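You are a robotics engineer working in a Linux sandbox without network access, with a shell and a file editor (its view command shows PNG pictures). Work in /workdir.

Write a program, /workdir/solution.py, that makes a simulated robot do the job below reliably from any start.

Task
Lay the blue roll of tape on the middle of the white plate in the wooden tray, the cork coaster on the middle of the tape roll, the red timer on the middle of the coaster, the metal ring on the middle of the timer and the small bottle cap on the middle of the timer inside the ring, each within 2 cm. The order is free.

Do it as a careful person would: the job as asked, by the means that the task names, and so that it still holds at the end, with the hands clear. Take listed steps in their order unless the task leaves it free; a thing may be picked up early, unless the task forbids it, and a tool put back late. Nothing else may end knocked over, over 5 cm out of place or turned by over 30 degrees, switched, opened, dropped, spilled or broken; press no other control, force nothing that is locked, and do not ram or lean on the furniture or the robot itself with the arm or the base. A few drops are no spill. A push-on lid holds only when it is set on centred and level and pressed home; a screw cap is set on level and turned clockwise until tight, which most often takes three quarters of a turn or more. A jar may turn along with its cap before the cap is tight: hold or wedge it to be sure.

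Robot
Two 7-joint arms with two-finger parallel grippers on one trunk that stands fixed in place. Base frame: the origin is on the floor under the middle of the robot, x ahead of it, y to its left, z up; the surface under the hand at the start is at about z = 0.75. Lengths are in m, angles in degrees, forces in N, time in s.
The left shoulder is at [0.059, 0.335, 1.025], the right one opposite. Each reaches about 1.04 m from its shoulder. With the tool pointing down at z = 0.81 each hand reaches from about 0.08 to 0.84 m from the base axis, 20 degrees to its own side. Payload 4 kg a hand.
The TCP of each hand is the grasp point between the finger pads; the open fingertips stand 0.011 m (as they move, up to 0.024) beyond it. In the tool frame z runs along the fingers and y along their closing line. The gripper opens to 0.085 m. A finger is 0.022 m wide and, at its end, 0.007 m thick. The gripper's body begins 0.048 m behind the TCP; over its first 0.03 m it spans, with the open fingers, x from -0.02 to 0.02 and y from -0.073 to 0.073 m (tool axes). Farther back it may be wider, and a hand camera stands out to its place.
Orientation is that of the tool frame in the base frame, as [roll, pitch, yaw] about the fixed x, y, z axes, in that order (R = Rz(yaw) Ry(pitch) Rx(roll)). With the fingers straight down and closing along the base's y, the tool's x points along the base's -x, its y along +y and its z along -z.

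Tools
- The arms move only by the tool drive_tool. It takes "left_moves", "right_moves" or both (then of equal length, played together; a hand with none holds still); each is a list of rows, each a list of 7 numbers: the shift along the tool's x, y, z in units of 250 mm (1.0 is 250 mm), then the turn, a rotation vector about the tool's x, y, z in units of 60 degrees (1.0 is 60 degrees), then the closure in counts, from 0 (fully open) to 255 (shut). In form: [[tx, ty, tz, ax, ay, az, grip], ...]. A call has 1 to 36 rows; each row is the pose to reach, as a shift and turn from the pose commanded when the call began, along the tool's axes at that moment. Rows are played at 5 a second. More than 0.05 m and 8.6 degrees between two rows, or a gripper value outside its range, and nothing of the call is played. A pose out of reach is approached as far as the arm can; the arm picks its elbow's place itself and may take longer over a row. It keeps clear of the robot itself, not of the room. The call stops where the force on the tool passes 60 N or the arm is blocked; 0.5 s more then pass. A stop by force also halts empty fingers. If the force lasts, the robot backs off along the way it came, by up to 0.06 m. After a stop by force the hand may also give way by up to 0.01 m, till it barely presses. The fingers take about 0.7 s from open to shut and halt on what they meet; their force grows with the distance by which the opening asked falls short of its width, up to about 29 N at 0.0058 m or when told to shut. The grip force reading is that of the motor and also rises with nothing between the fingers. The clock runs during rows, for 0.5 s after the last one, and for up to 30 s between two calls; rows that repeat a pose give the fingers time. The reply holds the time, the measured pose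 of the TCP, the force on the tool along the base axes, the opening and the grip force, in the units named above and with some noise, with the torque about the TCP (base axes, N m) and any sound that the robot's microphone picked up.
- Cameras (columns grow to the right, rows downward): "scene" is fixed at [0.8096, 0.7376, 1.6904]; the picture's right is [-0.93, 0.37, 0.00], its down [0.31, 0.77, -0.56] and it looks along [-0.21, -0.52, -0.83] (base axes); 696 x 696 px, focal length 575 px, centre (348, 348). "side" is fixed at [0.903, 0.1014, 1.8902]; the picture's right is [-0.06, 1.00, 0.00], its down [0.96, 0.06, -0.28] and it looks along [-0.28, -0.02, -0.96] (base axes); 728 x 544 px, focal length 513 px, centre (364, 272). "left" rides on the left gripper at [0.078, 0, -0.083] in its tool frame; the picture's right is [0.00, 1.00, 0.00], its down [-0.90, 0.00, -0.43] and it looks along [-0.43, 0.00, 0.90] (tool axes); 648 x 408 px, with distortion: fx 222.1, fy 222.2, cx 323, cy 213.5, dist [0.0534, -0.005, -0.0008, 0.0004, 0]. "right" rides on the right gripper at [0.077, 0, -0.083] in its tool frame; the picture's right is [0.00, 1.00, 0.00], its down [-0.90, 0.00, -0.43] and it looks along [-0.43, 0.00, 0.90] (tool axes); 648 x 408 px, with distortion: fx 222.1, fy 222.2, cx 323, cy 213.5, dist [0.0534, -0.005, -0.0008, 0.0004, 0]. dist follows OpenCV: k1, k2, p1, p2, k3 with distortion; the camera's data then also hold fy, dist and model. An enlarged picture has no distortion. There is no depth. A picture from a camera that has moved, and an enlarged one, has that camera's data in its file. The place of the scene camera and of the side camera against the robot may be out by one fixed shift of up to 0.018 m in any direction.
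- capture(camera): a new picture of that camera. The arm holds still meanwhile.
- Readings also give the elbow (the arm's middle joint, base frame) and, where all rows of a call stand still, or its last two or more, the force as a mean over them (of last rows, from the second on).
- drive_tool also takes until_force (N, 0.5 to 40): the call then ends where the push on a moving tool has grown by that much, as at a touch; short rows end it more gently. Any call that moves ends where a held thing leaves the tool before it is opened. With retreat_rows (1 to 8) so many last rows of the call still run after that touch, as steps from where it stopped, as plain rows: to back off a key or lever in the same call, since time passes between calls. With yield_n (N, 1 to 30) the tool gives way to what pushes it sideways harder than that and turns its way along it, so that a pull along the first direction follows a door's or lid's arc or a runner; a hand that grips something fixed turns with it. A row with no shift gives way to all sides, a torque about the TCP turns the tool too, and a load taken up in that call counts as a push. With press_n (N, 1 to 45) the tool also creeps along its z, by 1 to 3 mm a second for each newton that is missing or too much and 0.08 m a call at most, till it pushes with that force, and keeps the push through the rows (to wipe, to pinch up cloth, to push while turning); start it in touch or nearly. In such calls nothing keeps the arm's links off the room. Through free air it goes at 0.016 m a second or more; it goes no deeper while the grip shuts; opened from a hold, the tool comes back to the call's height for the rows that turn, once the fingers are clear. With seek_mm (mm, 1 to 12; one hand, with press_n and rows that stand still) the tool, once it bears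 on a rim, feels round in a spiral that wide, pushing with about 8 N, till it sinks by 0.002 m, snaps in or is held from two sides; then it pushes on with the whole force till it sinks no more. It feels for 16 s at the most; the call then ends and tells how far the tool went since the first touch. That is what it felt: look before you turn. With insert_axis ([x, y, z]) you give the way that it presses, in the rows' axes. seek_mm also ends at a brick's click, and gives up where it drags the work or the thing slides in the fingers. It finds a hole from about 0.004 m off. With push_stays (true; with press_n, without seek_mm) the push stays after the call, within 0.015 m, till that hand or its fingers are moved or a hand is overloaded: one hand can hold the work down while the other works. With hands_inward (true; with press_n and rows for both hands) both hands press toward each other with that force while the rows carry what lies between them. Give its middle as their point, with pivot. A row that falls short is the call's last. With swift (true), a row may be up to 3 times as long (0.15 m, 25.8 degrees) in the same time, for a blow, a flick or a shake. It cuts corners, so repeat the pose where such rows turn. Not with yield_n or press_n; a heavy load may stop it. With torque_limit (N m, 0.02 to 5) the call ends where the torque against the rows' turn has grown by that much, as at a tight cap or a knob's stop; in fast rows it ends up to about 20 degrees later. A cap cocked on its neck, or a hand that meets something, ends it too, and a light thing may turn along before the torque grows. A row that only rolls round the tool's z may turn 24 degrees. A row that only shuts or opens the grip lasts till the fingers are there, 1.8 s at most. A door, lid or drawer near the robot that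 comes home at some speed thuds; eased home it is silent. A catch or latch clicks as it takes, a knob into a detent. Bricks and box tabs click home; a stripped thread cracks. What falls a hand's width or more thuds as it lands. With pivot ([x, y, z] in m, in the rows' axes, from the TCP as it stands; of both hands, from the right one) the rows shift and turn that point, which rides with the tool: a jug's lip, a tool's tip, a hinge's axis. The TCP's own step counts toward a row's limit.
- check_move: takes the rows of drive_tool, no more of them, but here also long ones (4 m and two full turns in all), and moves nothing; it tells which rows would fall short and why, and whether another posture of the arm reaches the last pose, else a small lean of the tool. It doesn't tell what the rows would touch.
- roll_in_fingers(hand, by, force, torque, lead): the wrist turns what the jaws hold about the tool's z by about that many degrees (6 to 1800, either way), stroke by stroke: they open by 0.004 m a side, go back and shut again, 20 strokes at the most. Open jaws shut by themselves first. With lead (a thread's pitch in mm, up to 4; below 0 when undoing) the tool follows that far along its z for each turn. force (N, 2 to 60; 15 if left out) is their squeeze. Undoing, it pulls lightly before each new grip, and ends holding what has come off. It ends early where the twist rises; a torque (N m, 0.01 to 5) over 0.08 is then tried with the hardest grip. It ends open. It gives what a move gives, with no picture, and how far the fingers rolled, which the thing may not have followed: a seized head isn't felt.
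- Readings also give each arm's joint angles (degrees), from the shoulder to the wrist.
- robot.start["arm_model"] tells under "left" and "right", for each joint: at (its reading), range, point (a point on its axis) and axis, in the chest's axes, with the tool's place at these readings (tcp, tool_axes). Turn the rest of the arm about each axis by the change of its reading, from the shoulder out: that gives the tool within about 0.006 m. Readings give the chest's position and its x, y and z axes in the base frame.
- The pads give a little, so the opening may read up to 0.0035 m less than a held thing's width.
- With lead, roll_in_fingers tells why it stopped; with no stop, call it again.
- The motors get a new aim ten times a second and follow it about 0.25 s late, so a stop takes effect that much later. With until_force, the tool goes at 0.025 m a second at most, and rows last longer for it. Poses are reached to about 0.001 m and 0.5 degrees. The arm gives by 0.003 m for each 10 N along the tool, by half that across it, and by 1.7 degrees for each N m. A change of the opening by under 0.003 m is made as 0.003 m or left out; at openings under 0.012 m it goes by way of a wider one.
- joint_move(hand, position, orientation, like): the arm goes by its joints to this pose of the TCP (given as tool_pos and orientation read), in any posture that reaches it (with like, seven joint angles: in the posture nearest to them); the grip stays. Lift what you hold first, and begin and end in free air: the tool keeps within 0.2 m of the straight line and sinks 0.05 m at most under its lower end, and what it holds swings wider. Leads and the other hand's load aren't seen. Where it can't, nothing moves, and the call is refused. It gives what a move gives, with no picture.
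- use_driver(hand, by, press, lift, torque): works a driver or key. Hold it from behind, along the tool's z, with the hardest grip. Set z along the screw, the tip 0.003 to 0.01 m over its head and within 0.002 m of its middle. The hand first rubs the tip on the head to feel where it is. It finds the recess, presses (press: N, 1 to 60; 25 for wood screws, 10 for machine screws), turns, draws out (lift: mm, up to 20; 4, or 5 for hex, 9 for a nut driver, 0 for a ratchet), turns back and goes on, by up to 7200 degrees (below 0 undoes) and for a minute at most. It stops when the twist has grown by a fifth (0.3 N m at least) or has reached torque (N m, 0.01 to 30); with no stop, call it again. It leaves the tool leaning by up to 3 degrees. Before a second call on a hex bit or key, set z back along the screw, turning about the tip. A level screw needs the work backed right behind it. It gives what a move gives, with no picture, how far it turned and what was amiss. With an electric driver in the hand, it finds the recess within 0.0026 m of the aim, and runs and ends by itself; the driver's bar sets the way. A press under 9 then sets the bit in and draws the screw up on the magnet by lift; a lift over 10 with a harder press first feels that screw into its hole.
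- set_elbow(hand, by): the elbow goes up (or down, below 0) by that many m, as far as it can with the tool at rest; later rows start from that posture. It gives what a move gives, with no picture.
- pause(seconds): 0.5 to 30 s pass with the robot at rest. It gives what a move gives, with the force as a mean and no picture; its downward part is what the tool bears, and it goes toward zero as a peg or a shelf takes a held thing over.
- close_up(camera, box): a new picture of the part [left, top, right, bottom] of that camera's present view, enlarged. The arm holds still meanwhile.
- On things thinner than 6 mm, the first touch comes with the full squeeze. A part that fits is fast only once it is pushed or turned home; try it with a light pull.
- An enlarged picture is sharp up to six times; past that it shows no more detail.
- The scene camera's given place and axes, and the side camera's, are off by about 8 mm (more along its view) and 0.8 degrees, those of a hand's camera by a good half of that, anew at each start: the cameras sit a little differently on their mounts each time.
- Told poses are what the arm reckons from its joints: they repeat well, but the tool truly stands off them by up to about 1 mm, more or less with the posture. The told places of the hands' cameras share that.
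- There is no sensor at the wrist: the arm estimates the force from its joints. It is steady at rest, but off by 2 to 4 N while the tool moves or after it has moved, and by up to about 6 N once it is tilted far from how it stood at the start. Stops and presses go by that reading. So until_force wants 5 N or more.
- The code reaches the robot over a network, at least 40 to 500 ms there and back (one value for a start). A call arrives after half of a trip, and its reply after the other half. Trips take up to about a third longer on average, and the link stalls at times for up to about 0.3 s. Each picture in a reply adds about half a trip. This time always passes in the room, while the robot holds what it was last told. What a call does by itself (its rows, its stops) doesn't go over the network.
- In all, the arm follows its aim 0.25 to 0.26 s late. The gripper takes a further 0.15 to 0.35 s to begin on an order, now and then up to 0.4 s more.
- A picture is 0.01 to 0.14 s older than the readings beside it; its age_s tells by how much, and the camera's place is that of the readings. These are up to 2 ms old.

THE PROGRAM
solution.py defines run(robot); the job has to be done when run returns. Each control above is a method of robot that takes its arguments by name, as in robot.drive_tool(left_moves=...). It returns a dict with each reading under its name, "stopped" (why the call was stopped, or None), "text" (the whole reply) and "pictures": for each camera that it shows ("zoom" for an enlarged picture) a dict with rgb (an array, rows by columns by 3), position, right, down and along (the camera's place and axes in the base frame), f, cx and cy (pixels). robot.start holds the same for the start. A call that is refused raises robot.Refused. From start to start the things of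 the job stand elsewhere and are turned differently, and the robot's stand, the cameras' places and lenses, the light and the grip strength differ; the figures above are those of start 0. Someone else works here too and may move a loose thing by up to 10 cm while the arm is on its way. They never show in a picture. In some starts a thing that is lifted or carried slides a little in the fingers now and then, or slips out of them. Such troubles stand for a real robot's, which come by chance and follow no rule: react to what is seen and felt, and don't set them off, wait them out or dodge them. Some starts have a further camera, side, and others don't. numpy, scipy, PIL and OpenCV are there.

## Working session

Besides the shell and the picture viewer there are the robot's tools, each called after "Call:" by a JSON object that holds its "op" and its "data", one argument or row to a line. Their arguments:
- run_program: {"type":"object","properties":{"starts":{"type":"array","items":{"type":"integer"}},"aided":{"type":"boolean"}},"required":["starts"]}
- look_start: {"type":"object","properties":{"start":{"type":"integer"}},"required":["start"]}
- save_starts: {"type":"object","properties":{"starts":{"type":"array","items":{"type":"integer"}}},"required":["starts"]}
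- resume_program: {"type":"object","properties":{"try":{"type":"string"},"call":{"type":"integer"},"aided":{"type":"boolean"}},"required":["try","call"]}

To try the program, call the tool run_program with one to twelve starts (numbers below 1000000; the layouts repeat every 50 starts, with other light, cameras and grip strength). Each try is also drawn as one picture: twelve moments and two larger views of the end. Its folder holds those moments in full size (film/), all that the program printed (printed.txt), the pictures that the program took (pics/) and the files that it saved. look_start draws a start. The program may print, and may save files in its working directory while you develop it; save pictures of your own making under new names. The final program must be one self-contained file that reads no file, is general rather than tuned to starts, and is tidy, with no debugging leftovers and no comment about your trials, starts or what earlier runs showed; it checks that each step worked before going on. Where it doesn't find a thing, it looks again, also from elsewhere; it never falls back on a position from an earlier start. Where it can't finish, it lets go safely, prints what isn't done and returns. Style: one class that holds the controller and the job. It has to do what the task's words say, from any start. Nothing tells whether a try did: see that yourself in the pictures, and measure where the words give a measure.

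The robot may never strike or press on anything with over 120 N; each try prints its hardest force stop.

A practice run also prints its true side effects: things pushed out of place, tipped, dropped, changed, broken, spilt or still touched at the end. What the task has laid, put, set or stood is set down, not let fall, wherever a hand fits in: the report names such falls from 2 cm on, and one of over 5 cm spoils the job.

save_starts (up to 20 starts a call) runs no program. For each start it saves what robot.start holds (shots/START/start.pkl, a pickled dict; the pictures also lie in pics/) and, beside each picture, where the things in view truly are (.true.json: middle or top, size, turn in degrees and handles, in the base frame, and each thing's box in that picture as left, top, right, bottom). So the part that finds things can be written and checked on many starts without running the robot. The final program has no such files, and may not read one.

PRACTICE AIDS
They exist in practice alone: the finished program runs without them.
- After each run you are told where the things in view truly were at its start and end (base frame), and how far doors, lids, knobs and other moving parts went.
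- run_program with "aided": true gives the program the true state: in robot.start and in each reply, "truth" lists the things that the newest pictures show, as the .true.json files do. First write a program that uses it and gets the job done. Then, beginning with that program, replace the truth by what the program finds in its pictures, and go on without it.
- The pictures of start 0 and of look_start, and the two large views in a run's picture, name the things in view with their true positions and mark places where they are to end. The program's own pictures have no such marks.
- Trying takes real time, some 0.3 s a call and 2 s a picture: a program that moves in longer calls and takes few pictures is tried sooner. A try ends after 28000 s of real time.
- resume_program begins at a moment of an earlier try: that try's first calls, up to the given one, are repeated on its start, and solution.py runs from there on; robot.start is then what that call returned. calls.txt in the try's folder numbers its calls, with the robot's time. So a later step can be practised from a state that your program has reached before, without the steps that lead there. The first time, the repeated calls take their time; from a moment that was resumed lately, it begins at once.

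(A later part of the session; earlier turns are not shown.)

View /workdir/runs/030_start41/film.png

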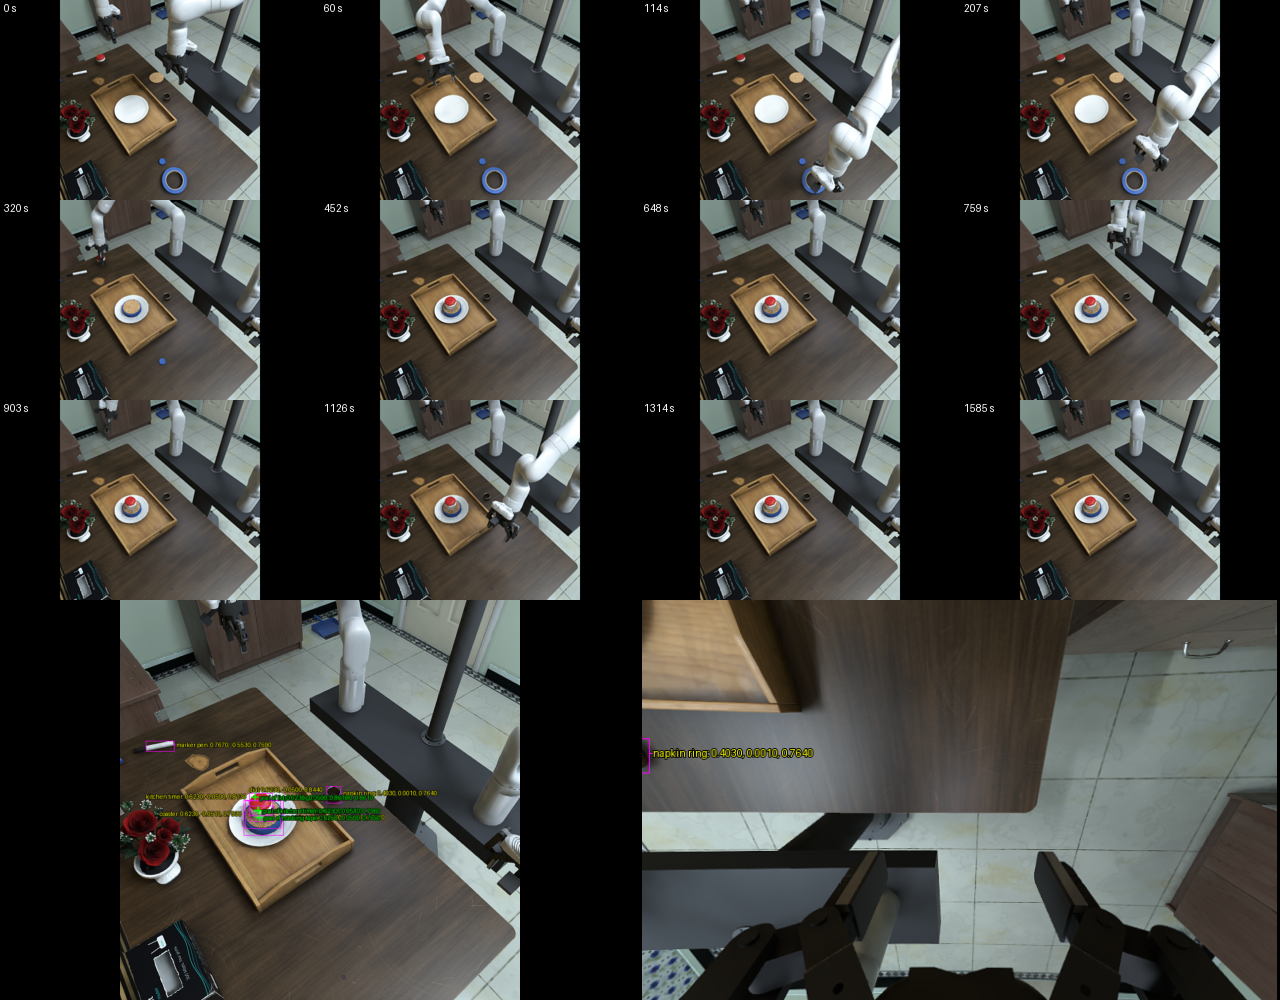

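```bash
cd /workdir && sed -n 480,960p solution.py
```

```text
def mounted(view, mount):
    """The place and the axes of a camera that sits off the view's by mount."""
    return view['position'] + view['axes'] @ mount[:3], view['axes'] @ Rotation.from_rotvec(mount[3:]).as_matrix()


def changed_spots(before, after):
    """The places over the table where a fixed camera's picture has changed, but for those behind its known solids."""
    shades = [np.log(cv2.GaussianBlur(view['rgb'].astype(np.float32), (0, 0), 1) + 20) for view in (before, after)]
    change = shades[1] - shades[0]
    image = np.minimum(np.abs(change - np.median(change, axis=(0, 1))).max(axis=2), 0.6)
    for part in after['hidden']:
        image[silhouette(after, part + 0.2 * (part - part.mean(axis=0)))] = 0
    grid = level_grid(TABLE_MIDDLE + 0.025 * UP, (TABLE_SPAN / 0.004).astype(int), 0.004)
    level = cv2.GaussianBlur(np.nan_to_num(sample(dict(after, image=image), grid)), (0, 0), 3)
    return list(grid[(level > 0.2) & (level == cv2.dilate(level, np.ones((31, 31))))])


def is_hollow(view, spot):
    """Whether the cap at spot, seen from above, shows its inside: a dark band between its rim and its middle."""
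    circles = spot + THINGS['cap'].height * UP + np.array([0.005, 0.0122, 0.0146])[:, None, None] * rays(24)
    inner, band, rim = np.median(sample(tinted(view, 'pale', spot[2]), circles), axis=1)
    return band < (inner + rim) / 2


def is_bare(view, spot, radius):
    """Whether the table around spot is in view and shows nothing lying on it."""
    count = int(radius / 0.004)
    patch = sample(tinted(view, 'pale', TABLE), level_grid(spot, (count, count), 0.004))
    return bool(np.abs(patch - cv2.GaussianBlur(patch, (0, 0), 3)).max() < 0.5)


# ---------------------------------------------------------------- the robot and the job

class Stacker:
    def __init__(self, robot):
        self.robot = robot
        self.reading = dict(robot.start)
        self.aim = {hand: self.pose(hand) for hand in SIDES}
        self.opening = dict.fromkeys(SIDES, OPEN)
        self.mount = {hand: np.zeros(6) for hand in SIDES}
        self.shoulder = {hand: np.add(robot.start['chest position'], robot.start['arm_model'][hand]['point'][1])
                         for hand in SIDES}
        self.fixed_cameras = [camera for camera in ('side', 'scene') if camera in robot.start['pictures']]
        self.busy = set()           # the hands that are away from their rest
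        self.held = None            # the grip on the thing that is being carried
        self.at = {}                # where the things were last seen
        self.lost = {}              # where the missing ones were last known to be
        self.stack = ['plate']      # what lies on the stack, from the bottom up
        self.cap_inside = False     # whether the cap was seen inside the ring
        self.turnovers = 0          # how often the cap has been turned back over
        self.tray = None            # its middle and its axes
        self.tray_in_doubt = False
        self.ground = []            # points known to be on the table
        self.overviews = {}         # the fixed cameras' pictures from before the job
        self.origins = []           # where the things lay in them
        self.tried = []             # the grips tried so far, each with the spot where it was tried

    # ------------------------------------------------------------ moving

    def pose(self, hand):
        angles = self.reading[hand + '_orientation']
        return np.array(self.reading[hand + '_tool_pos']), Rotation.from_euler('xyz', angles, degrees=True).as_matrix()

    def rows(self, path):
        """The arguments of drive_tool that lead through a list of poses."""
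        moves = {}
        for hand in path[0]:
            closure = int(round(np.clip((OPEN - self.opening[hand]) * 3000, 0, 255)))
            steps = [difference(self.aim[hand], poses[hand]) for poses in path]
            moves[hand + '_moves'] = [np.r_[shift / 0.25, turn / 60].tolist() + [closure] for shift, turn in steps]
        return moves

    def stretch(self, poses):
        """By how much the worst of these poses is too far from its shoulder or too near to it."""
        spans = [np.linalg.norm(p - WRIST * axes[:, 2] - self.shoulder[hand]) for hand, (p, axes) in poses.items()]
        return max(max(spans) - REACH[1], REACH[0] - min(spans))

    def move(self, poses, step=0.04, until_force=None):
        """Goes to the poses at up to step a row. With until_force, tells whether a touch ended the move."""
        for arch in (0, 0.05, 0.1, 0.2, 0):
            way = course(self.aim, poses, arch)
            marks = [way(share) for share in np.linspace(0, 1, 9)]
            if until_force or max(map(self.stretch, marks[1:-1])) < 0.01:
                break
        legs = [difference(a[hand], b[hand]) for a, b in zip(marks, marks[1:]) for hand in poses]
        count = len(marks) * max(max(np.linalg.norm(shift) / step, np.linalg.norm(turn) / 8) for shift, turn in legs)
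        shares = np.linspace(0, 1, min(int(count * (1 if until_force else 1.4)) + 2, 36))
        if not until_force:
            shares = shares * shares * (3 - 2 * shares)
        guard = {'until_force': until_force} if until_force else {}
        self.reading.update(self.robot.drive_tool(**self.rows([*map(way, shares[1:]), poses]), **guard))

        errors = [difference(poses[hand], self.pose(hand)) for hand in poses]
        short = any(np.linalg.norm(shift) > 0.007 or np.linalg.norm(turn) > 2.5 for shift, turn in errors)
        stopped = self.reading['stopped']
        if not stopped and not short:
            self.aim.update(course(poses, {hand: self.pose(hand) for hand in poses}, 0)(0.4))
            return False
        self.aim.update({hand: self.pose(hand) for hand in poses})
        if stopped and until_force and 'left the tool' not in stopped:
            return True
        raise Setback(stopped or 'a pose was out of reach')

    def can_follow(self, route):
        return not any(key.endswith('fall short') for key in self.robot.check_move(**self.rows(route)))

    def shift(self, hands, by, **options):
        return self.move({hand: (self.aim[hand][0] + by, self.aim[hand][1]) for hand in hands}, **options)

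    def set_jaws(self, hand, opening):
        self.opening[hand] = opening
        self.reading.update(self.robot.drive_tool(**self.rows([{hand: self.aim[hand]}] * 3)))

    def rise(self, hands):
        """Takes the hands straight up, over everything on the table and the stack."""
        missing = TRAVEL_HEIGHT - min(self.aim[hand][0][2] for hand in hands)
        if missing > 0.01:
            self.shift(hands, missing * UP, step=0.03)

    def travel(self, poses, opening=OPEN):
        """Takes empty hands to the poses by a safe way, with the other hand at rest."""
        self.rest([hand for hand in self.busy if hand not in poses or self.is_wound(hand)])
        self.busy.update(poses)
        self.rise(poses)
        self.opening.update(dict.fromkeys(poses, opening))
        above = {hand: (at_height(p, max(p[2], TRAVEL_HEIGHT)), axes) for hand, (p, axes) in poses.items()}
        self.move(above)
        if any(p[2] < TRAVEL_HEIGHT for p, _ in poses.values()):
            self.move(poses, step=0.03)

    def rest_spot(self, hand):
        return np.array([0.4, 0.52 * SIDES[hand], TABLE + 0.28])

    def rest(self, hands):
        """Takes the hands out of the way and leaves the arms in the ready posture."""
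        hands = list(hands)
        if hands:
            with suppress(Setback):
                self.rise(hands)
                self.move({hand: (self.rest_spot(hand), stance(0, 0)) for hand in hands})
        for hand in hands:
            ready = np.abs(self.reading[hand + '_joint angles'] - READY_JOINTS).max() < 40
            if not (ready and apart(self.aim[hand][0], self.rest_spot(hand)) < 0.02 or self.unwind(hand)):
                raise Setback(f'the {hand} arm cannot get out of the way')
            self.busy.discard(hand)

    def is_wound(self, hand):
        """Whether the arm is in a posture from which its joints may soon run into their limits."""
        joints = self.reading[hand + '_joint angles']
        return (np.clip(joints, *EASY_JOINTS) != joints).any()

    def unwind(self, hand):
        """Brings the arm to rest by its joints, in the posture that the job is done from; tells whether it could."""
        try:
            self.reading.update(self.robot.joint_move(hand=hand, position=self.rest_spot(hand).tolist(),
                                                      orientation=[180, 0, 0], like=READY_JOINTS.tolist()))
        except self.robot.Refused:
            return False
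        self.aim[hand] = self.pose(hand)
        return True

    def bearing(self, hand, spot):
        x, y, _ = spot - self.shoulder[hand]
        return np.degrees(np.arctan2(y, x))

    # ------------------------------------------------------------ looking

    def view(self, camera):
        """A new picture; that of a hand's camera is corrected for its mount and knows where the gripper is."""
        self.reading.update(self.robot.capture(camera=camera))
        view = dict(self.reading['pictures'][camera], hidden=[])
        view['axes'] = np.column_stack([view['right'], view['down'], view['along']])
        if camera in SIDES:
            position, axes = self.pose(camera)
            view['position'], view['axes'] = mounted(view, self.mount[camera])
            view['hidden'] = [position + part @ axes.T for part in gripper_parts(self.reading[camera + '_grip_width'])]
        return view

    def look_at(self, spot, distance, hand=None, turn=0, aside=0):
        """A picture of spot from that far off and that far aside, turned as nearly as asked as a hand can get."""
        hands = [hand] if hand else sorted(SIDES, key=lambda h: apart(spot, self.shoulder[h]) - 0.15 * (h in self.busy))
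        leans = sorted(range(-20, 65, 5), key=lambda lean: abs(lean - (25 if aside else 15)))
        for hand, share, lean in product(hands, (1, 0.5, 0), leans):
            axes = stance(self.bearing(hand, spot) + share * turn, lean)
            position = spot - axes @ (CAMERA + distance * SIGHT + [0, share * aside, 0])
            low, high = (at_height(position, max(position[2], z)) for z in (LOOK_HEIGHT, TRAVEL_HEIGHT))
            if max(self.stretch({hand: (p, axes)}) for p in (low, high)) < -0.01:
                self.travel({hand: (low, axes)})
                return self.view(hand)
        raise Setback('a place cannot be looked at')

    def measure(self, view, name, near, span, sure=0.45):
        """Where the view shows the thing within span of near, at that level; None if it doesn't."""
        thing = THINGS[name]
        score, spot = scan(view, thing, near, span)
        spot, share, grown, _ = fit(view, thing, spot)
        pixel = np.linalg.norm(spot - view['position']) / view['f']
        return spot if min(score, share) > sure and abs(grown) < 0.001 + 0.06 * thing.radius + pixel else None

    def floor(self, points):
        """The height of the table, the tray's floor or the plate under points."""
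        outward, plate = apart(points, self.at['plate']), THINGS['plate']
        on_plate = TRAY_FLOOR + np.interp(outward, [0.058, plate.radius], [PLATE_FLOOR, plate.height])
        return np.where(outward < plate.radius, on_plate, np.where(self.beyond_tray(points) < 0, TRAY_FLOOR, TABLE))

    def level(self, name, spot):
        """The height at which the thing would lie at spot, off the stack."""
        return TRAY_FLOOR if name == 'plate' else float(self.floor(spot + THINGS[name].radius / 2 * rays(8)).max())

    def without_others(self, view, name):
        """The view with the other things, but for the plate, among its known solids."""
        others = [solid(THINGS[other], spot) for other, spot in self.at.items() if other not in (name, 'plate')]
        return dict(view, hidden=view['hidden'] + others)

    def spy(self, view, name):
        """Where the view shows a thing that lies flat: at or near its last place or, without one, near the camera."""
        if name in self.at and (spot := self.measure(view, name, self.at[name], 0.012, sure=0.55)) is not None:
            return spot
        view = self.without_others(view, name)
        near, span = (self.at[name], 0.15) if name in self.at else (view['position'], 0.35)
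        low = np.maximum(near[:2] - span, TABLE_MIDDLE[:2] - TABLE_SPAN)
        high = np.minimum(near[:2] + span, TABLE_MIDDLE[:2] + TABLE_SPAN)
        score, spot = scan(view, THINGS[name], at_height((low + high) / 2, TABLE + 0.005), (high - low) / 2)
        if score < 0.5:
            return None
        return self.measure(view, name, at_height(spot, self.level(name, spot)), 0.025, sure=0.7)

    def can_rest(self, name, middles, axes):
        """Which of these guesses at how the thing lies leave it on something known, and inside nothing."""
        thing = THINGS[name]
        rising = axes * np.sign(axes[:, 2:])
        lowest = middles - thing.height / 2 * rising - thing.radius * unit(UP - rising * rising[:, 2:] + 1e-9)
        over = lowest[:, 2] - self.floor(lowest)
        walls, *things = self.distances(middles, name, TRAY_FLOOR + PLATE_FLOOR)
        gap = np.min([np.ones(len(middles)), *things], axis=0)
        free = (over > -0.004) & (gap > min(thing.radius, thing.height / 2) - 0.005)
        borne = (over < 0.015) | (np.minimum(gap, walls) < np.hypot(thing.radius, thing.height / 2) + 0.01)
        return free & borne & (np.abs(middles - TABLE_MIDDLE)[:, :2] < TABLE_SPAN).all(axis=1)

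    def seeking(self, view, name, z):
        """The view tinted for a thing at the height z. The ring is told by its shine, on the plate by lacking it."""
        view = tinted(self.without_others(view, name), LOOKS[name].tint, z)
        if name == 'ring':
            white = silhouette(view, self.at['plate'] + THINGS['plate'].height * UP + THINGS['plate'].radius * rays(48))
            view['image'][white] = 1 - view['image'][white]
        return view

    def sight(self, name, near, span):
        """The best match of a thing that lies any way within span of near: its score, its middle and its axis.

        The axis of a thing that lies flat on the table or the tray's floor is UP itself.
        """
        thing = THINGS[name]
        for reach in sorted({span, 0.02}, reverse=True):
            distance, rise = 0.24 + reach / 2, min(reach, 0.065)
            near = at_height(near, np.clip(near[2], TABLE + rise, TABLE + 0.13 - rise))
            views = [self.seeking(self.look_at(at_height(near, TABLE + 0.04), distance, aside=aside), name, near[2])
                     for aside in (-0.42 * distance, 0.42 * distance, 0)]
            score, near, axis = seek(views, name, near, np.array([reach, reach, rise]), self.can_rest)
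            if score < 0.24:
                return score, near, axis
        if np.ptp(self.floor(near + 0.6 * thing.radius * rays(12))) == 0:
            flat = self.measure(views[-1], name, at_height(near, self.level(name, near)), 0.012, sure=0.7)
            if flat is not None and abs(near[2] + half_height(thing, axis) - flat[2] - thing.height) < 0.016:
                return 1, flat + thing.height / 2 * UP, UP
        return score, near, axis if name == 'timer' or axis[2] > 0 else -axis

    def traces(self, name):
        """Places where the fixed cameras show something new, the likeliest for the lost thing first."""
        self.rest(self.busy)
        spots = []
        for camera, before in self.overviews.items():
            after = self.without_others(dict(self.view(camera), position=before['position']), name)
            spots += [spot for spot in changed_spots(before, after) if all(apart(spot, old) > 0.04 for old in spots)]

        def unlikeliness(spot):
            vacated = apart(self.origins, spot).min() < 0.06
            return apart(spot, self.lost[name]) + 0.3 * vacated

        return sorted(spots, key=unlikeliness)

    def track(self, name):
        """The middle and the axis of a lost thing, sought at its traces and around where it was lost; else None."""
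        leads = [(spot, THINGS[name].radius + 0.04) for spot in self.traces(name)[:6]]
        leads.insert(2, (self.lost[name], 0.2))
        best, found = 0.29, None
        for near, span in leads:
            score, middle, axis = self.sight(name, near, span)
            score -= 0.3 * span + 0.04 * len(self.tried_at(middle, name, Clasp))
            if score > best:
                best, found = score, (middle, axis)
            if best > 0.38:
                break
        return found

    def lose(self, name, near):
        """Forgets where the thing is, but for a place to begin the search."""
        self.at.pop(name, None)
        self.lost[name] = near
        self.stack = [layer for layer in self.stack if layer != name]

    def note(self, view, names):
        """Keeps the places of those of the things that the view shows."""
        for name in names:
            spot = self.spy(view, name)
            if spot is not None:
                self.at[name] = spot

    def leads(self, names):
        """Places worth a look: where a fixed camera seems to show a missing thing, then the whole table."""
        for camera in self.fixed_cameras:
            self.rest(self.busy)
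            view = self.view(camera)
            matches = [(name, *scan(view, THINGS[name], TABLE_MIDDLE, TABLE_SPAN))
                       for name in names if name not in self.at]
            for name, score, spot in sorted(matches, key=lambda match: -match[2][1]):
                if score > 0.3 and name not in self.at:
                    yield spot
        spots = [np.array([x, y, TABLE]) for y, x in product((0.5, 0.17, -0.17, -0.5), (0.42, 0.75))]
        yield from sorted(spots, key=lambda spot: apart(spot, self.lost.get(names[0], TABLE_MIDDLE)))

    def search(self, names):
        """Looks around till the things are found."""
        for spot in self.leads(names):
            self.note(self.look_at(spot, 0.38), [name for name in names if name not in self.at])
            if all(name in self.at for name in names):
                return

    def calibrate(self, hand):
        """Works out how the hand's camera sits, from views of the plate at several distances and headings."""
        for _ in range(3):
            self.mount[hand], sightings = np.zeros(6), []
            for distance, turn in ((0.42, 0), (0.24, -45), (0.24, 45), (0.42, 45)):
                view = self.look_at(self.at['plate'], distance, hand, turn * SIDES[hand])
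                spot = self.measure(view, 'plate', self.at['plate'], 0.12)
                if spot is not None:
                    sightings.append((view, fit(view, THINGS['plate'], spot)[3]))
            if len(sightings) >= 3:
                self.mount[hand], self.at['plate'], error = fit_mount(sightings, self.at['plate'])
                if error < 0.0008:
                    return
        raise Setback(f'the {hand} camera could not be calibrated')

    def survey(self):
        """Calibrates the hands' cameras, and finds the plate, the tray and the things."""
        hindered = [hand for hand in SIDES if not self.unwind(hand)]
        self.busy = {hand for hand in hindered if not self.unwind(hand)}
        self.search(['plate'])
        if 'plate' not in self.at:
            raise Setback('the plate was not found')
        for hand in SIDES:
            self.calibrate(hand)
        self.tray = fit_tray(self.view('right'), self.at['plate'])
        self.search(ORDER[1:])
        self.rest(self.busy)
        for camera in self.fixed_cameras:
            view = self.overviews[camera] = self.view(camera)
            _, seen = scan(view, THINGS['plate'], self.at['plate'], 0.05)
            view['position'] = view['position'] + self.at['plate'] - seen
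        self.origins = np.array(list(self.at.values()))
        middle, axes = self.tray
        self.ground = [middle + axes[:, :2] @ (TRAY_HALF * corner) for corner in product((-1, 1), repeat=2)]
        for name, spot in self.at.items():
            self.ground.extend(spot + THINGS[name].radius * rays(12))

    def seat(self, name):
        """The middle of the top of what the thing is to lie on."""
        return at_height(self.at[THINGS[name].support], stack_level(name))

    def shift_stack(self, by):
        for name in self.stack:
            self.at[name] = self.at[name] + by
        self.tray_in_doubt = True

    def inspect(self):
        """Looks at the stack and brings up to date what lies on it, from its top down."""
        view = self.look_at(self.at[self.stack[-1]] + (THINGS[self.stack[-1]].height + 0.02) * UP, 0.22)
        plate = self.measure(view, 'plate', self.at['plate'], 0.12)
        if plate is not None and apart(plate, self.at['plate']) > 0.006:
            self.shift_stack(plate - self.at['plate'])
        for name in ORDER[len(self.stack):][:1]:
            elsewhere = name in self.at and apart(self.at[name], self.seat(name)) > 0.03
            span = 0.02 if name == 'tape' else 0.9 * THINGS[THINGS[name].support].radius
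            if not elsewhere and (spot := self.measure(view, name, self.seat(name), span, sure=0.7)) is not None:
                self.at[name] = spot
                self.stack.append(name)
        for name in self.stack[:0:-1]:
            spot = self.measure(view, name, self.seat(name), THINGS[THINGS[name].support].radius)
            if spot is not None:
                self.at[name] = spot
                break
            self.lose(name, self.at[name])
        if 'ring' in self.stack:
            cap = self.measure(view, 'cap', self.at['cap'], 0.012)
            self.cap_inside = cap is not None and apart(cap, self.at['ring']) < 0.006
        if self.tray_in_doubt:
            self.tray = fit_tray(self.look_at(self.at['plate'], 0.42), self.at['plate'])
            self.tray_in_doubt = False

    def lies_well(self, name, slack=None):
        """Whether a thing on the stack was last seen on the middle of its support, the ring with the cap inside."""
        if name == 'plate':
            return True
        centred = apart(self.at[name], self.seat(name)) < (slack or THINGS[name].slack)
        return centred and (name != 'ring' or self.cap_inside)

    # ------------------------------------------------------------ planning

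    def beyond_tray(self, points):
        """How far points lie outside the tray's outer edge, below 0 inside it."""
        middle, axes = self.tray
        over = np.abs(((points - middle) @ axes)[..., :2]) - TRAY_HALF
        return np.linalg.norm(np.maximum(over, 0), axis=-1) + np.minimum(over.max(axis=-1), 0)

    def distances(self, points, name, floor):
        """How far points, lowered from above, are from the tray's walls and from all else that rises over floor."""
        across = (points - self.tray[0]) @ self.tray[1][:, 0]
        beyond = self.beyond_tray(points)
        solids = [(np.abs(beyond + TRAY_WALL / 2) - TRAY_WALL / 2, wall_top(across))]
        if floor < TRAY_FLOOR:
            solids.append((beyond, TRAY_FLOOR))
        for other, spot in self.at.items():
            thing = THINGS[other]
            if other != name and spot[2] + thing.height > floor + 0.002 and (other != 'plate' or floor <= TRAY_FLOOR):
                solids.append((apart(points, spot) - thing.radius, spot[2] + thing.height))
        return [np.hypot(np.maximum(beside, 0), np.maximum(points[:, 2] - top, 0)) for beside, top in solids]

    def clearance(self, points, name, floor):
        return np.min(self.distances(points, name, floor), axis=0)

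    def room(self, poses, body, name, floor):
        """The least clearance of hands in these poses."""
        return self.clearance(np.vstack([p + body @ axes.T for p, axes in poses]), name, floor).min()

    def strain(self, poses):
        """By how much these poses, or those at travel height over them, are out of reach."""
        raised = {hand: (at_height(p, max(p[2], TRAVEL_HEIGHT)), axes) for hand, (p, axes) in poses.items()}
        return max(self.stretch(poses), self.stretch(raised) - 0.005)

    def headings(self, grip, spot, body):
        """The headings with which the hands can work at spot, each after its cost, the cheapest first."""
        straight = np.mean([self.bearing(hand, spot) for hand in grip.hands])
        options = []
        for turn in range(-60, 61, 10) if len(grip.hands) == 2 else range(-120, 121, 15):
            poses = hold(grip, spot, straight + turn)
            strain = self.strain(poses)
            if strain < 0 and (room := self.room(poses.values(), body, grip.name, spot[2])) > 0.005:
                cost = (turn * len(grip.hands) / 60) ** 2 + max(0.025 - room, 0) / 0.005 + max(strain + 0.03, 0) / 0.02
                options.append((cost, straight + turn))
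        return sorted(options)

    def tried_at(self, spot, name, kind):
        """The grips of this kind that have been tried on the thing at spot."""
        return [old for old, place in self.tried
                if old.name == name and isinstance(old, kind) and apart(place, spot) < 0.01]

    def plan(self, name, start, goal):
        """The best grip for taking the thing from start to goal; None if there is none."""
        jaws = JAWS[name]
        body = hand_points(jaws.opening)
        if name == 'coaster':
            choices = [SIDES]
        else:
            choices = [{hand: side} for hand in SIDES for side in ((1, -1) if jaws.aside else (0,))]
        tried = self.tried_at(start, name, Grip)
        options = []
        for hands, lean in product(choices, range(0, 41, 5)):
            grip = Grip(name, hands, jaws.width, lean, 0, 0)
            picks = self.headings(grip, start, body)
            places = self.headings(grip, goal, body)[:1] if picks else []
            for (pick_cost, pick), (place_cost, place) in product(picks, places):
                alike = sum(old.hands == hands and abs(old.pick - pick) < 25 for old in tried)
                across = max(-SIDES[hand] * start[1] for hand in hands)
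                cost = pick_cost + place_cost + abs(lean - jaws.lean) / 15 + 2 * alike + max(across, 0) / 0.05
                if abs(pick - place) < 160 and alike < 2:
                    options.append((cost, grip._replace(pick=pick, place=place)))
        return min(options, key=lambda option: option[0])[1] if options else None

    def plan_clasp(self, name, middle, axis):
        """The best clasp on a thing that lies any way; None if there is none."""
```

```bash
cd /workdir && sed -n 960,1410p solution.py
```

```text
        """The best clasp on a thing that lies any way; None if there is none."""
        options, tried = [], self.tried_at(middle, name, Clasp)
        way, steep = (axis, 0.75) if JAWS[name].aside else (UP, 0.45)
        level = self.level(name, middle)
        for (point, line, width), play in product(closing_lines(name, middle, axis), (0.022, 0.01)):
            opening, down = min(width + play, OPEN), unit(line[2] * line - UP)
            body = np.vstack([hand_points(opening), *gripper_parts(width)])
            for lean, depth in product(range(-40, 61, 10), (0.008, 0.003, -0.001, -0.005)):
                axes = np.column_stack([np.cross(line, down), line, down]) @ stance(0, 0).T @ stance(0, lean)
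                position = point + (depth - fingertip(width)) * axes[:, 2]
                points = position + body @ axes.T
                if -way @ axes[:, 2] < steep or (points[:, 2] - self.floor(points) < margin(body)).any():
                    continue
                if (room := (self.clearance(points, name, level) - margin(body)).min()) < 0:
                    continue
                cost, landing = best_landing(name, (middle - position) @ axes, axis @ axes, body)
                cost += lean_cost(lean) + 2 * abs(line[2]) + (max(0.012 - room, 0) - depth - play) / 0.005
                for hand in SIDES if landing else ():
                    turn = (heading_of(axes) - self.bearing(hand, middle) + 180) % 360 - 180
                    if abs(turn) < 125 and (strain := self.strain({hand: (position, axes)})) < 0:
                        alike = sum(hand in old.hands and old.pose[1][:, 1] @ line > 0.9 for old in tried)
                        across = max(-SIDES[hand] * middle[1], 0)
                        awkward = (turn / 90) ** 2 + max(strain + 0.03, 0) / 0.02 + across / 0.1
                        options.append((cost + awkward + 3 * alike,
                                        Clasp(name, [hand], width, opening, (position, axes), way, landing)))
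        return min(options, key=lambda option: option[0])[1] if options else None

    def landing_pose(self, clasp, spot):
        """The pose in which the clasped thing is set down on spot, with the least turn; None if there is none."""
        (hand,), (lean, offset), now = clasp.hands, clasp.landing, heading_of(clasp.pose[1])
        headings = self.bearing(hand, spot) + np.arange(-90, 91, 15)
        for heading in headings[np.argsort(np.abs(headings - now))]:
            axes = stance(heading, lean)
            pose = spot + axes @ stance(0, lean).T @ offset, axes
            if self.strain({hand: pose}) < -0.01 and self.room([pose], hand_points(OPEN), clasp.name, TABLE) > 0.015:
                return pose if abs(heading - now) < 160 else None
        return None

    def free_spots(self, name, near):
        """Spots on the table with room for the thing, the nearest first."""
        known = cv2.convexHull(np.float32([point[:2] for point in self.ground]))
        spots = level_grid(TABLE_MIDDLE, (TABLE_SPAN / 0.03).astype(int), 0.03).reshape(-1, 3)
        edge, gap = THINGS[name].radius * rays(16), 0.02 if name == 'coaster' else 0.04
        for spot in spots[np.argsort(apart(spots, near))]:
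            on_table = cv2.pointPolygonTest(known, spot[:2].tolist(), True) > 0.025 and self.beyond_tray(spot) > 0
            if on_table and self.clearance(spot + edge, name, TABLE).min() > gap:
                yield spot

    def is_handy(self, name, spot):
        """Whether the thing could be taken to the stack from anywhere close around spot."""
        goal = at_height(self.at['plate'], stack_level(name))
        return all(self.plan(name, spot + nudge, goal) for nudge in 0.012 * rays(4))

    # ------------------------------------------------------------ handling

    def locate(self, hands, name, near, span, sure=0.45):
        """Where the hands' cameras show the thing close to near; None if they don't."""
        spots = [spot for hand in hands if (spot := self.measure(self.view(hand), name, near, span, sure)) is not None]
        return np.mean(spots, axis=0) if spots else None

    def has_moved(self, hands, name):
        """Looks at the thing and its neighbours; gives how far it is from where it was, or None if it isn't seen."""
        views = [self.view(hand) for hand in hands]
        spots = [spot for view in views if (spot := self.spy(view, name)) is not None]
        if not spots:
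            return None
        before, self.at[name] = self.at[name], np.mean(spots, axis=0)
        self.note(views[0], [other for other in self.at if other != name and other not in self.stack])
        return apart(self.at[name], before)

    def hover(self, poses, name, opening):
        """Takes the hands to poses over the thing; tells whether it is still there."""
        self.travel(poses, opening)
        moved = self.has_moved(poses, name)
        if moved is None:
            self.lose(name, self.at[name])
        return moved is not None and moved < 0.01

    def pick(self, grip, goal):
        """Takes hold of the thing; False if that has to be planned anew."""
        name, jaws = grip.name, JAWS[grip.name]
        self.tried.append((grip, self.at[name]))
        if not self.hover(hold(grip, self.at[name] + HOVER * UP, grip.pick), name, jaws.opening):
            return False
        spot = self.at[name]
        route = [hold(grip, place + lift * UP, heading) for place, lift, heading in
                 ((spot, 0, grip.pick), (spot, HOVER, grip.pick), (goal, 0.05, grip.place), (goal, 0, grip.place))]
        if not self.can_follow(route):
            return False
        self.move(route[1], step=0.01)
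        if self.move(route[0], step=0.01, until_force=8):
            self.shift(grip.hands, 0.002 * UP)
        if (self.has_moved(grip.hands, name) or 0) > 0.005:
            return False
        if max(self.aim[hand][0][2] - route[0][hand][0][2] for hand in grip.hands) > THINGS[name].height / 2:
            return False
        if name == 'coaster':
            self.move(hold(grip, spot, grip.pick, PINCH), step=0.003)
            self.take(grip)
            self.carry(spot + 0.018 * UP, grip.pick, step=0.004)
            self.drift(grip.pick)
        else:
            self.set_jaws(*grip.hands, jaws.width - 0.012)
            self.take(grip)
        return True

    def take(self, grip):
        self.held = grip
        self.stack = [layer for layer in self.stack if layer != grip.name]
        self.check_hold()

    def check_hold(self):
        """Raises a setback if the fingers don't stand as wide as the held thing."""
        if any(abs(self.reading[hand + '_grip_width'] - self.held.width) > 0.006 for hand in self.held.hands):
            raise Setback(f'the {self.held.name} is not in the fingers')

    def carry(self, spot, heading, **options):
        """Moves the held thing, as it was gripped, to spot."""
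        touched = self.move(hold(self.held, spot, heading, PINCH), **options)
        self.check_hold()
        return touched

    def held_at(self, heading):
        """Where the held thing is, if it hasn't shifted in the grip."""
        poses = hold(self.held, np.zeros(3), heading, PINCH)
        return np.mean([self.pose(hand)[0] - poses[hand][0] for hand in poses], axis=0)

    def drift(self, heading):
        """How far the held thing is seen from where the grip should have it; the coaster has to be seen."""
        name, hands, expected = self.held.name, self.held.hands, self.held_at(heading)
        if name == 'ring':
            view = self.view(*hands)
            spot = self.measure(view, name, hanging_spot(view, name, expected), 0.012)
        else:
            spot = self.locate(hands, name, expected, 0.012, sure=0.38 if name == 'coaster' else 0.45)
        if spot is None and name == 'coaster':
            raise Setback('the coaster is not seen level between the hands')
        return np.zeros(3) if spot is None else spot - expected

    def target(self, name):
        """Where the thing is to go on the stack; the ring has to pass over the cap."""
        seat = self.seat(name)
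        if name != 'ring':
            return seat
        inward = seat - self.at['cap']
        return self.at['cap'] + inward * min(0.5, 0.001 / max(np.linalg.norm(inward), 1e-6))

    def see_top(self, hands, span):
        """Measures the top of the stack anew; tells whether it was seen."""
        top = self.stack[-1]
        spot = self.locate(hands, top, self.at[top], span)
        if spot is not None:
            if apart(spot, self.at[top]) > 0.01:
                self.shift_stack(spot - self.at[top])
            self.at[top] = spot
        return spot is not None

    def cruise(self, spot):
        """The height at which a carried thing clears the tray's walls and what stands at spot."""
        tops = [at[2] + THINGS[name].height for name, at in self.at.items()
                if name != self.held.name and apart(at, spot) < 0.2]
        return max([TRAY_TOP, *tops]) + sag(self.held.name) + 0.006

    def bring(self, spot, heading, from_heading):
        """Lifts the held thing and carries it to above spot."""
        here = self.held_at(from_heading)
        if here[2] < self.cruise(here) - 0.005:
            self.carry(at_height(here, self.cruise(here)), from_heading, step=0.02)
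        self.carry(at_height(spot, self.cruise(spot)), heading, step=0.025)

    def lower(self, spot, heading):
        """Lowers the held thing onto spot; gives how far above it the touch came, or None without one."""
        hands = self.held.hands
        if self.held.name == 'coaster':
            if self.carry(spot + 0.001 * UP, heading, step=0.004, until_force=7):
                self.shift(hands, 0.001 * UP)
            return self.held_at(heading)[2] - spot[2]
        before = 0
        for _ in range(4):
            if not self.carry(spot - 0.007 * UP, heading, step=0.001, until_force=5):
                return None
            early = self.held_at(heading)[2] - spot[2]
            if early < 0.003 or abs(early - before) < 0.0015:
                break
            before = early
            self.shift(hands, 0.003 * UP)
        return early

    def release(self):
        """Lets go of the held thing and takes the hands up."""
        grip, self.held = self.held, None
        if grip.name == 'coaster':
            self.move({hand: (self.aim[hand][0] - side * (SPREAD - PINCH) * self.aim[hand][1][:, 1], self.aim[hand][1])
                       for hand, side in grip.hands.items()}, step=0.003)
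        else:
            self.set_jaws(*grip.hands, JAWS[grip.name].opening)
        self.rise(grip.hands)

    def set_down(self, heading, spot=None):
        """Sets the held thing down on spot, or on the stack, and opens only once its support is felt."""
        name, hands = self.held.name, self.held.hands
        over = (sag(name) + 0.004) * UP
        for _ in range(3):
            goal = self.target(name) if spot is None else spot
            if not self.carry(goal + over, heading, step=0.01, until_force=7):
                drift = self.drift(heading)
                corrected = at_height(goal - drift, goal[2])
                self.carry(corrected + over, heading, step=0.005)
                early = self.lower(corrected, heading)
                around_cap = name == 'ring' and spot is None
                if early is not None and early < (0.006 + max(-drift[2], 0) if around_cap else sag(name)):
                    self.at[name] = goal
                    return self.release()
            self.shift(hands, 0.025 * UP, step=0.01)
            if spot is None and not self.see_top(hands, 0.012):
                break
        raise Setback(f'the {name} found no proper support')

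    def transfer(self, name):
        """Lays the thing on the stack; False if there is no grip for that."""
        for _ in range(8):
            if name not in self.at:
                self.find(name)
                continue
            goal = self.target(name)
            grip = self.plan(name, self.at[name], goal)
            if grip is None:
                return False
            if self.pick(grip, goal):
                break
        else:
            raise Setback(f'the {name} could not be gripped')
        try:
            self.bring(goal - 0.07 * stance(grip.place, 0)[:, 0], grip.place, grip.pick)
            if not self.see_top(grip.hands, 0.12):
                raise Setback(f'the {self.stack[-1]} is not where it was')
            self.bring(self.target(name), grip.place, grip.place)
            self.set_down(grip.place)
        except Setback:
            self.put_back()
            raise
        self.stack.append(name)
        return True

    def put_back(self):
        """After a setback, returns a thing that is still held to where it came from."""
        if self.held:
            self.check_hold()
            origin = self.at[self.held.name]
            self.bring(origin, self.held.pick, heading_of(self.aim[next(iter(self.held.hands))][1]))
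            self.set_down(self.held.pick, origin)

    def let_go(self):
        """Frees the hands wherever they are: lowers what they still hold till it touches, opens and rises."""
        if self.held:
            hands = self.held.hands
            here = np.mean([self.aim[hand][0] for hand in hands], axis=0)
            self.lose(self.held.name, here)
            if all(self.reading[hand + '_grip_width'] > self.held.width - 0.006 for hand in hands):
                self.shift(hands, (TABLE - here[2]) * UP, step=0.005, until_force=6)
            self.release()
        self.rest(self.busy)

    def relocate(self, name, middle, axis, suits):
        """Takes a thing, however it lies, to the nearest free spot that suits.

        If it is out of reach for a square grip, it is gripped a little askew. Gives its new axis, or
        None if there is no way.
        """
        clasp = self.plan_clasp(name, middle, axis) or self.plan_clasp(name, middle, unit(axis - [0.2, 0, 0]))
        radius, view = THINGS[name].radius, None
        for spot in self.free_spots(name, middle) if clasp else ():
            landing = apart(spot, middle) > 2 * radius + 0.05 and self.landing_pose(clasp, spot)
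            if landing and suits(name, spot):
                if view is None or apart(view['position'], spot) > 0.15:
                    view = self.look_at(spot, 0.3)
                if is_bare(view, spot, radius + 0.01):
                    break
        else:
            return None
        (hand,), (position, axes) = clasp.hands, clasp.pose
        self.tried.append((clasp, middle))
        self.travel({hand: (position + 0.035 * clasp.way + (HOVER - 0.035) * UP, axes)}, clasp.opening)
        if not self.can_follow([{hand: (p + lift * UP, frame)} for (p, frame), lift in
                                ((clasp.pose, 0), (clasp.pose, HOVER), (landing, HOVER), (landing, 0))]):
            raise Setback(f'the arm cannot follow the way planned for the {name}')
        if self.move({hand: (position + 0.035 * clasp.way, axes)}, step=0.01, until_force=8) or \
                self.move({hand: (position, axes)}, step=0.003, until_force=7):
            self.shift([hand], 0.002 * clasp.way)
        if np.linalg.norm(self.aim[hand][0] - position) > 0.012:
            self.shift([hand], 0.02 * clasp.way)
            raise Setback(f'something is in the way to the {name}')
        self.set_jaws(hand, clasp.width - 0.012)
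        self.take(clasp)
        cruise = max(self.cruise(middle), self.cruise(spot))
        self.shift([hand], max(cruise - middle[2] + half_height(THINGS[name], axis), 0.02) * UP, step=0.015)
        for lift in (cruise - TABLE, 0.02):
            self.move({hand: (landing[0] + lift * UP, landing[1])}, step=0.02)
        self.move({hand: (landing[0] - 0.015 * UP, landing[1])}, step=0.001, until_force=5)
        self.release()
        self.at[name] = spot
        return landing[1] @ axes.T @ axis

    def right_cap(self):
        """Turns the cap back over if it lies open side up: first onto its edge, and from there onto its rim."""
        spot = self.at['cap']
        view = self.look_at(spot, 0.2)
        seen = self.measure(view, 'cap', spot, 0.02)
        if seen is None or not is_hollow(view, seen):
            return
        self.turnovers += 1
        top = self.relocate('cap', seen + THINGS['cap'].height / 2 * UP, -UP, self.is_handy)
        if top is not None:
            score, middle, axis = self.sight('cap', self.at['cap'], 0.05)
            on_edge = score > 0.33 and axis is not UP
            if not on_edge or self.relocate('cap', middle, axis * np.sign(axis @ top), self.is_handy) is None:
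                self.lose('cap', middle)

    def find(self, name):
        """Looks for a missing thing, and stands it on the table unless it lies flat."""
        found = self.track(name) if name in LOOKS and name in self.lost else None
        if found is None:
            self.search([name])
        elif found[1] is UP:
            self.at[name] = found[0] - THINGS[name].height / 2 * UP
        elif self.relocate(name, *found, self.is_handy) is None:
            raise Setback(f'the {name} lies where it cannot be gripped')
        if name not in self.at:
            raise Setback(f'the {name} was not found')
        if name == 'cap' and self.turnovers < 3:
            self.right_cap()

    def plan_slide(self, start, goal):
        """The hand, its offset and its axes for drawing the coaster from start to goal; None if there is none."""
        swept = [p + THINGS['coaster'].radius * rays(16) for p in np.linspace(start, goal, 20)]
        gaps = [self.clearance(edge, 'coaster', TABLE).min() for edge in swept]
        if min(gaps) < min(0.008, gaps[0] - 0.001):
            return None
        body, options = hand_points(SLIDE_OPENING), []
        for hand, lean, heading in product(SIDES, (0, -10, 10, 20), range(-90, 91, 30)):
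            axes = stance(heading, lean)
            offset = (THINGS['coaster'].height + 0.011 * abs(axes[2, 0])) * UP - fingertip(SLIDE_OPENING) * axes[:, 2]
            way = np.linspace(start, goal, 8) + offset
            if max(self.stretch({hand: (p, axes)}) for p in way) < 0:
                room = self.room([(p, axes) for p in way], body, 'coaster', TABLE)
                cost = abs(lean) / 10 + abs(heading - self.bearing(hand, start)) / 90 + max(0.025 - room, 0) / 0.005
                if room > 0.005:
                    options.append((cost + apart(start, self.shoulder[hand]), hand, offset, axes))
        return min(options, key=lambda option: option[0])[1:] if options else None

    def slide_coaster(self, goal):
        """Draws the coaster along the table under the fingertips, in several strokes since it lags behind them."""
        for _ in range(12):
            start = self.at.get('coaster', goal)
            plan = self.plan_slide(start, goal)
            if apart(start, goal) < 0.012 or plan is None:
                return
            hand, offset, axes = plan
            if not self.hover({hand: (start + offset + HOVER * UP, axes)}, 'coaster', SLIDE_OPENING):
                continue
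            stroke = (goal - start) * min(1, 0.07 / apart(start, goal))
            first = self.at['coaster'] + offset - 0.2 * stroke
            if self.move({hand: (first + 0.006 * UP, axes)}, step=0.01, until_force=8):
                continue
            if (self.has_moved([hand], 'coaster') or 0) < 0.01:
                self.shift([hand], -0.01 * UP, step=0.001, until_force=5)
                path = [{hand: (self.aim[hand][0] + share * stroke, axes)} for share in np.linspace(0, 1, 8)]
                self.reading.update(self.robot.drive_tool(**self.rows(path), press_n=7))
                self.aim[hand] = self.pose(hand)
                self.shift([hand], HOVER * UP)
                self.has_moved([hand], 'coaster')

    def set_aside(self, name, suits):
        """Moves a thing that lies flat to the nearest free spot that suits; False if there is no way."""
        here = self.at[name]
        if name != 'coaster':
            score, middle, axis = self.sight(name, here + THINGS[name].height / 2 * UP, 0.02)
            if score > 0.33:
                return self.relocate(name, middle, axis, suits) is not None
            self.lose(name, here)
            return True
        for spot in self.free_spots(name, here) if here[2] == TABLE else ():
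            if suits(name, spot) and self.plan_slide(here, spot):
                self.slide_coaster(spot)
                return True
        return False

    def make_room(self, name):
        """For a thing that cannot be taken to the stack from where it lies: moves it, or else a neighbour."""
        here = self.at[name]

        def suits(moved, spot):
            return apart(spot, here) > (0.03 if moved == name else 0.25) and self.is_handy(moved, spot)

        loose = [other for other in self.at if other not in (name, *self.stack) and apart(self.at[other], here) < 0.25]
        for moved in [name, *sorted(loose, key=lambda other: apart(self.at[other], here))]:
            if self.set_aside(moved, suits):
                return
        raise Setback(f'there is no way to grip the {name}')

    # ------------------------------------------------------------ the job

    def advance(self):
        """Checks the stack and does the next step; False once it is complete."""
        self.inspect()
        for name in self.lost:
            if name not in self.at:
                self.find(name)
                return True
        name = self.stack[-1]
        if self.lies_well(name):
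            if self.stack == ORDER:
                return False
            name = ORDER[len(self.stack)]
        if name == self.stack[-1] == 'ring' or not self.transfer(name):
            self.make_room(name)
        return True

    def attempt(self, step):
        """Runs a step; after a setback, frees the hands and gives None."""
        try:
            return step()
        except (Setback, self.robot.Refused) as trouble:
            print('Setback:', trouble)
        try:
            self.let_go()
        except (Setback, self.robot.Refused) as trouble:
            print('While letting go:', trouble)
        return None

    def work(self):
        """Does the whole job and tells how it ended."""
        for _ in range(2):
            if not self.ground:
                self.attempt(self.survey)
        setbacks = 0
        for _ in range(36 if self.ground else 0):
            going = self.attempt(self.advance)
            setbacks += going is None
            if going is False or setbacks > 8:
                break
        self.attempt(lambda: self.rest(self.busy))
        undone = [name for name in ORDER if name not in self.stack or not self.lies_well(name, TOLERANCE)]
        print('Not done: ' + ', '.join(undone) if undone else 'The stack is complete.')


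def run(robot):
    Stacker(robot).work()
```

```bash
cd /workdir/runs/030_start41 && ls | head; ls pics | wc -l; awk 'NR>=150 && NR<=260' calls.txt | cut -c1-170
```

```text
calls.txt
film
film.png
pics
printed.txt
solution.py
612
150 287.1 s capture
151 287.3 s capture
152 288.4 s drive_tool
153 290.4 s drive_tool
154 292.8 s drive_tool
155 295.2 s drive_tool
156 300.2 s drive_tool
157 302.4 s drive_tool
158 303.4 s drive_tool
159 303.5 s capture
160 304.8 s drive_tool
161 309.7 s drive_tool
162 311.3 s drive_tool
163 311.4 s capture
164 311.6 s check_move
165 312.7 s drive_tool
166 317.5 s drive_tool
167 317.6 s capture
168 319.5 s drive_tool
169 321.9 s drive_tool
170 328.9 s drive_tool
171 329.0 s capture
172 330.9 s drive_tool
173 332.4 s drive_tool
174 332.6 s capture
175 333.6 s drive_tool
176 340.7 s drive_tool
177 342.5 s drive_tool
178 344.8 s drive_tool
179 346.2 s drive_tool
180 346.3 s capture
181 351.1 s drive_tool
182 354.7 s drive_tool
183 356.3 s drive_tool
184 356.4 s capture
185 356.6 s check_move
186 357.6 s drive_tool
187 362.4 s drive_tool
188 362.5 s capture
189 364.4 s drive_tool
190 365.9 s drive_tool
191 367.5 s drive_tool
192 369.5 s drive_tool
193 373.1 s drive_tool
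194 377.7 s drive_tool
195 377.8 s capture
196 382.5 s drive_tool
197 382.6 s capture
198 382.9 s capture
199 386.8 s drive_tool
200 387.8 s drive_tool
201 387.9 s capture
202 390.6 s drive_tool
203 391.6 s drive_tool
204 391.7 s capture
205 393.6 s drive_tool
206 393.8 s capture
207 396.4 s drive_tool
208 397.6 s drive_tool
209 397.7 s capture
210 399.0 s drive_tool
211 401.6 s drive_tool
212 402.8 s drive_tool
213 402.9 s capture
214 404.2 s drive_tool
215 406.1 s drive_tool
216 407.1 s drive_tool
217 407.2 s capture
218 409.3 s drive_tool
219 410.3 s drive_tool
220 411.5 s drive_tool
221 411.6 s capture
222 412.9 s drive_tool
223 416.3 s drive_tool
224 416.4 s capture
225 420.2 s drive_tool
226 421.8 s drive_tool
227 421.9 s capture
228 422.1 s check_move
229 423.1 s drive_tool
230 428.0 s drive_tool
231 428.1 s capture
232 430.0 s drive_tool
233 432.2 s drive_tool
234 434.7 s drive_tool
235 436.5 s drive_tool
236 438.1 s drive_tool
237 442.4 s drive_tool
238 447.0 s drive_tool
239 447.1 s capture
240 451.8 s drive_tool
241 451.9 s capture
242 452.1 s capture
243 456.1 s drive_tool
244 457.1 s drive_tool
245 457.2 s capture
246 459.8 s drive_tool
247 460.8 s drive_tool
248 460.9 s capture
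249 462.8 s drive_tool
250 462.9 s capture
251 465.1 s drive_tool
252 466.3 s drive_tool
253 466.4 s capture
254 467.7 s drive_tool
255 470.3 s drive_tool
256 471.5 s drive_tool
257 471.6 s capture
258 472.9 s drive_tool
259 474.7 s drive_tool
260 475.7 s drive_tool
```

```bash
cd /workdir/runs && grep -c . 030_start40/calls.txt; for d in 0[2-3]*_start*; do n=$(grep -c "is not in the fingers\|left the tool" $d/printed.txt 2>/dev/null); if [ "$n" != "0" ]; then echo $d $(grep "Setback" $d/printed.txt | sed 's/.*Setback: //' | tr '\n' ';' | cut -c1-200); fi; done
```

```text
221
020_start33 the timer is not in the fingers;the cap is not in the fingers;the cap is not in the fingers;
022_start67 the timer found no proper support;the cap is not in the fingers;stopped in row 14 (left hand): the held thing left the tool; the commanded pose is now the measured one;the cap is not in the fingers;th
022_start71 the cap is not in the fingers;the cap is not in the fingers;the cap is not in the fingers;
022_start72 the cap is not in the fingers;the cap is not in the fingers;the cap is not in the fingers;
022_start83 the cap is not in the fingers;the cap is not in the fingers;stopped in row 9 (left hand): the held thing left the tool; the commanded pose is now the measured one;stopped in row 13 (left hand): the he
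023_start52 the tape is not in the fingers;the timer is not in the fingers;something is in the way to the cap;the cap is not in the fingers;the ring is not in the fingers;
023_start53 the tape is not in the fingers;the timer is not in the fingers;the coaster was not found;the coaster was not found;the coaster was not found;the coaster was not found;the coaster was not found;the coa
023_start55 the tape is not in the fingers;the timer is not in the fingers;the cap is not in the fingers;the ring is not in the fingers;
023_start57 the tape is not in the fingers;the timer is not in the fingers;stopped in row 8 (right hand): the held thing left the tool; the commanded pose is now the measured one;the timer is not in the fingers;t
024_start101 the cap is not in the fingers;the ring is not in the fingers;
024_start102 the tape is not in the fingers;
024_start109 the timer is not in the fingers;the timer is not in the fingers;
025_start113 the tape is not in the fingers;the ring is not in the fingers;the ring found no proper support;stopped in row 16 (left hand): the held thing left the tool; the commanded pose is now the measured one;
025_start116 the cap is not in the fingers;
025_start119 the cap is not in the fingers;
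026_start125 the timer is not in the fingers;the ring is not in the fingers;the ring is not in the fingers;
026_start128 the tape is not in the fingers;
029_start132 the tape is not in the fingers;the tape is not in the fingers;
029_start150 the cap is not in the fingers;stopped in row 6 (left hand): the held thing left the tool; the commanded pose is now the measured one;
029_start151 the timer is not in the fingers;
030_start40 the cap is not in the fingers;
030_start41 the tape is not in the fingers;the cap is not in the fingers;the cap is not in the fingers;the cap was not found;the cap is not in the fingers;the cap was not found;the cap is not in the fingers;the c
```

```bash
cd /workdir/runs/030_start41 && ls pics | grep png | awk 'NR>=48 && NR<=90' | tr '\n' ' '; echo; cat calls.txt | awk '$4=="capture"{n++; if($1>=179 && $1<=262) print n, $0}'; ls film
```

```text
166_left.png 168_right.png 171_left.png 172_right.png 175_left.png 176_right.png 180_left.png 181_right.png 190_right.png 194_right.png 198_right.png 203_right.png 206_right.png 213_right.png 217_left.png 222_left.png 229_right.png 232_side.png 233_scene.png 236_left.png 239_left.png 241_left.png 244_left.png 248_left.png 253_left.png 257_left.png 260_left.png 263_left.png 268_left.png 276_right.png 279_side.png 280_scene.png 283_right.png 286_right.png 288_right.png 291_right.png 295_right.png 299_right.png 304_left.png 307_left.png 310_left.png 314_left.png 316_left.png 
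57 180 346.3 s capture
58 184 356.4 s capture
59 188 362.5 s capture
60 195 377.8 s capture
61 197 382.6 s capture
62 198 382.9 s capture
63 201 387.9 s capture
64 204 391.7 s capture
65 206 393.8 s capture
66 209 397.7 s capture
67 213 402.9 s capture
68 217 407.2 s capture
69 221 411.6 s capture
70 224 416.4 s capture
71 227 421.9 s capture
72 231 428.1 s capture
73 239 447.1 s capture
74 241 451.9 s capture
75 242 452.1 s capture
76 245 457.2 s capture
77 248 460.9 s capture
78 250 462.9 s capture
79 253 466.4 s capture
80 257 471.6 s capture
81 261 475.8 s capture
00_0s.png
01_60s.png
02_114s.png
03_207s.png
04_320s.png
05_452s.png
06_648s.png
07_759s.png
08_903s.png
09_1126s.png
10_1314s.png
11_1585s.png
```

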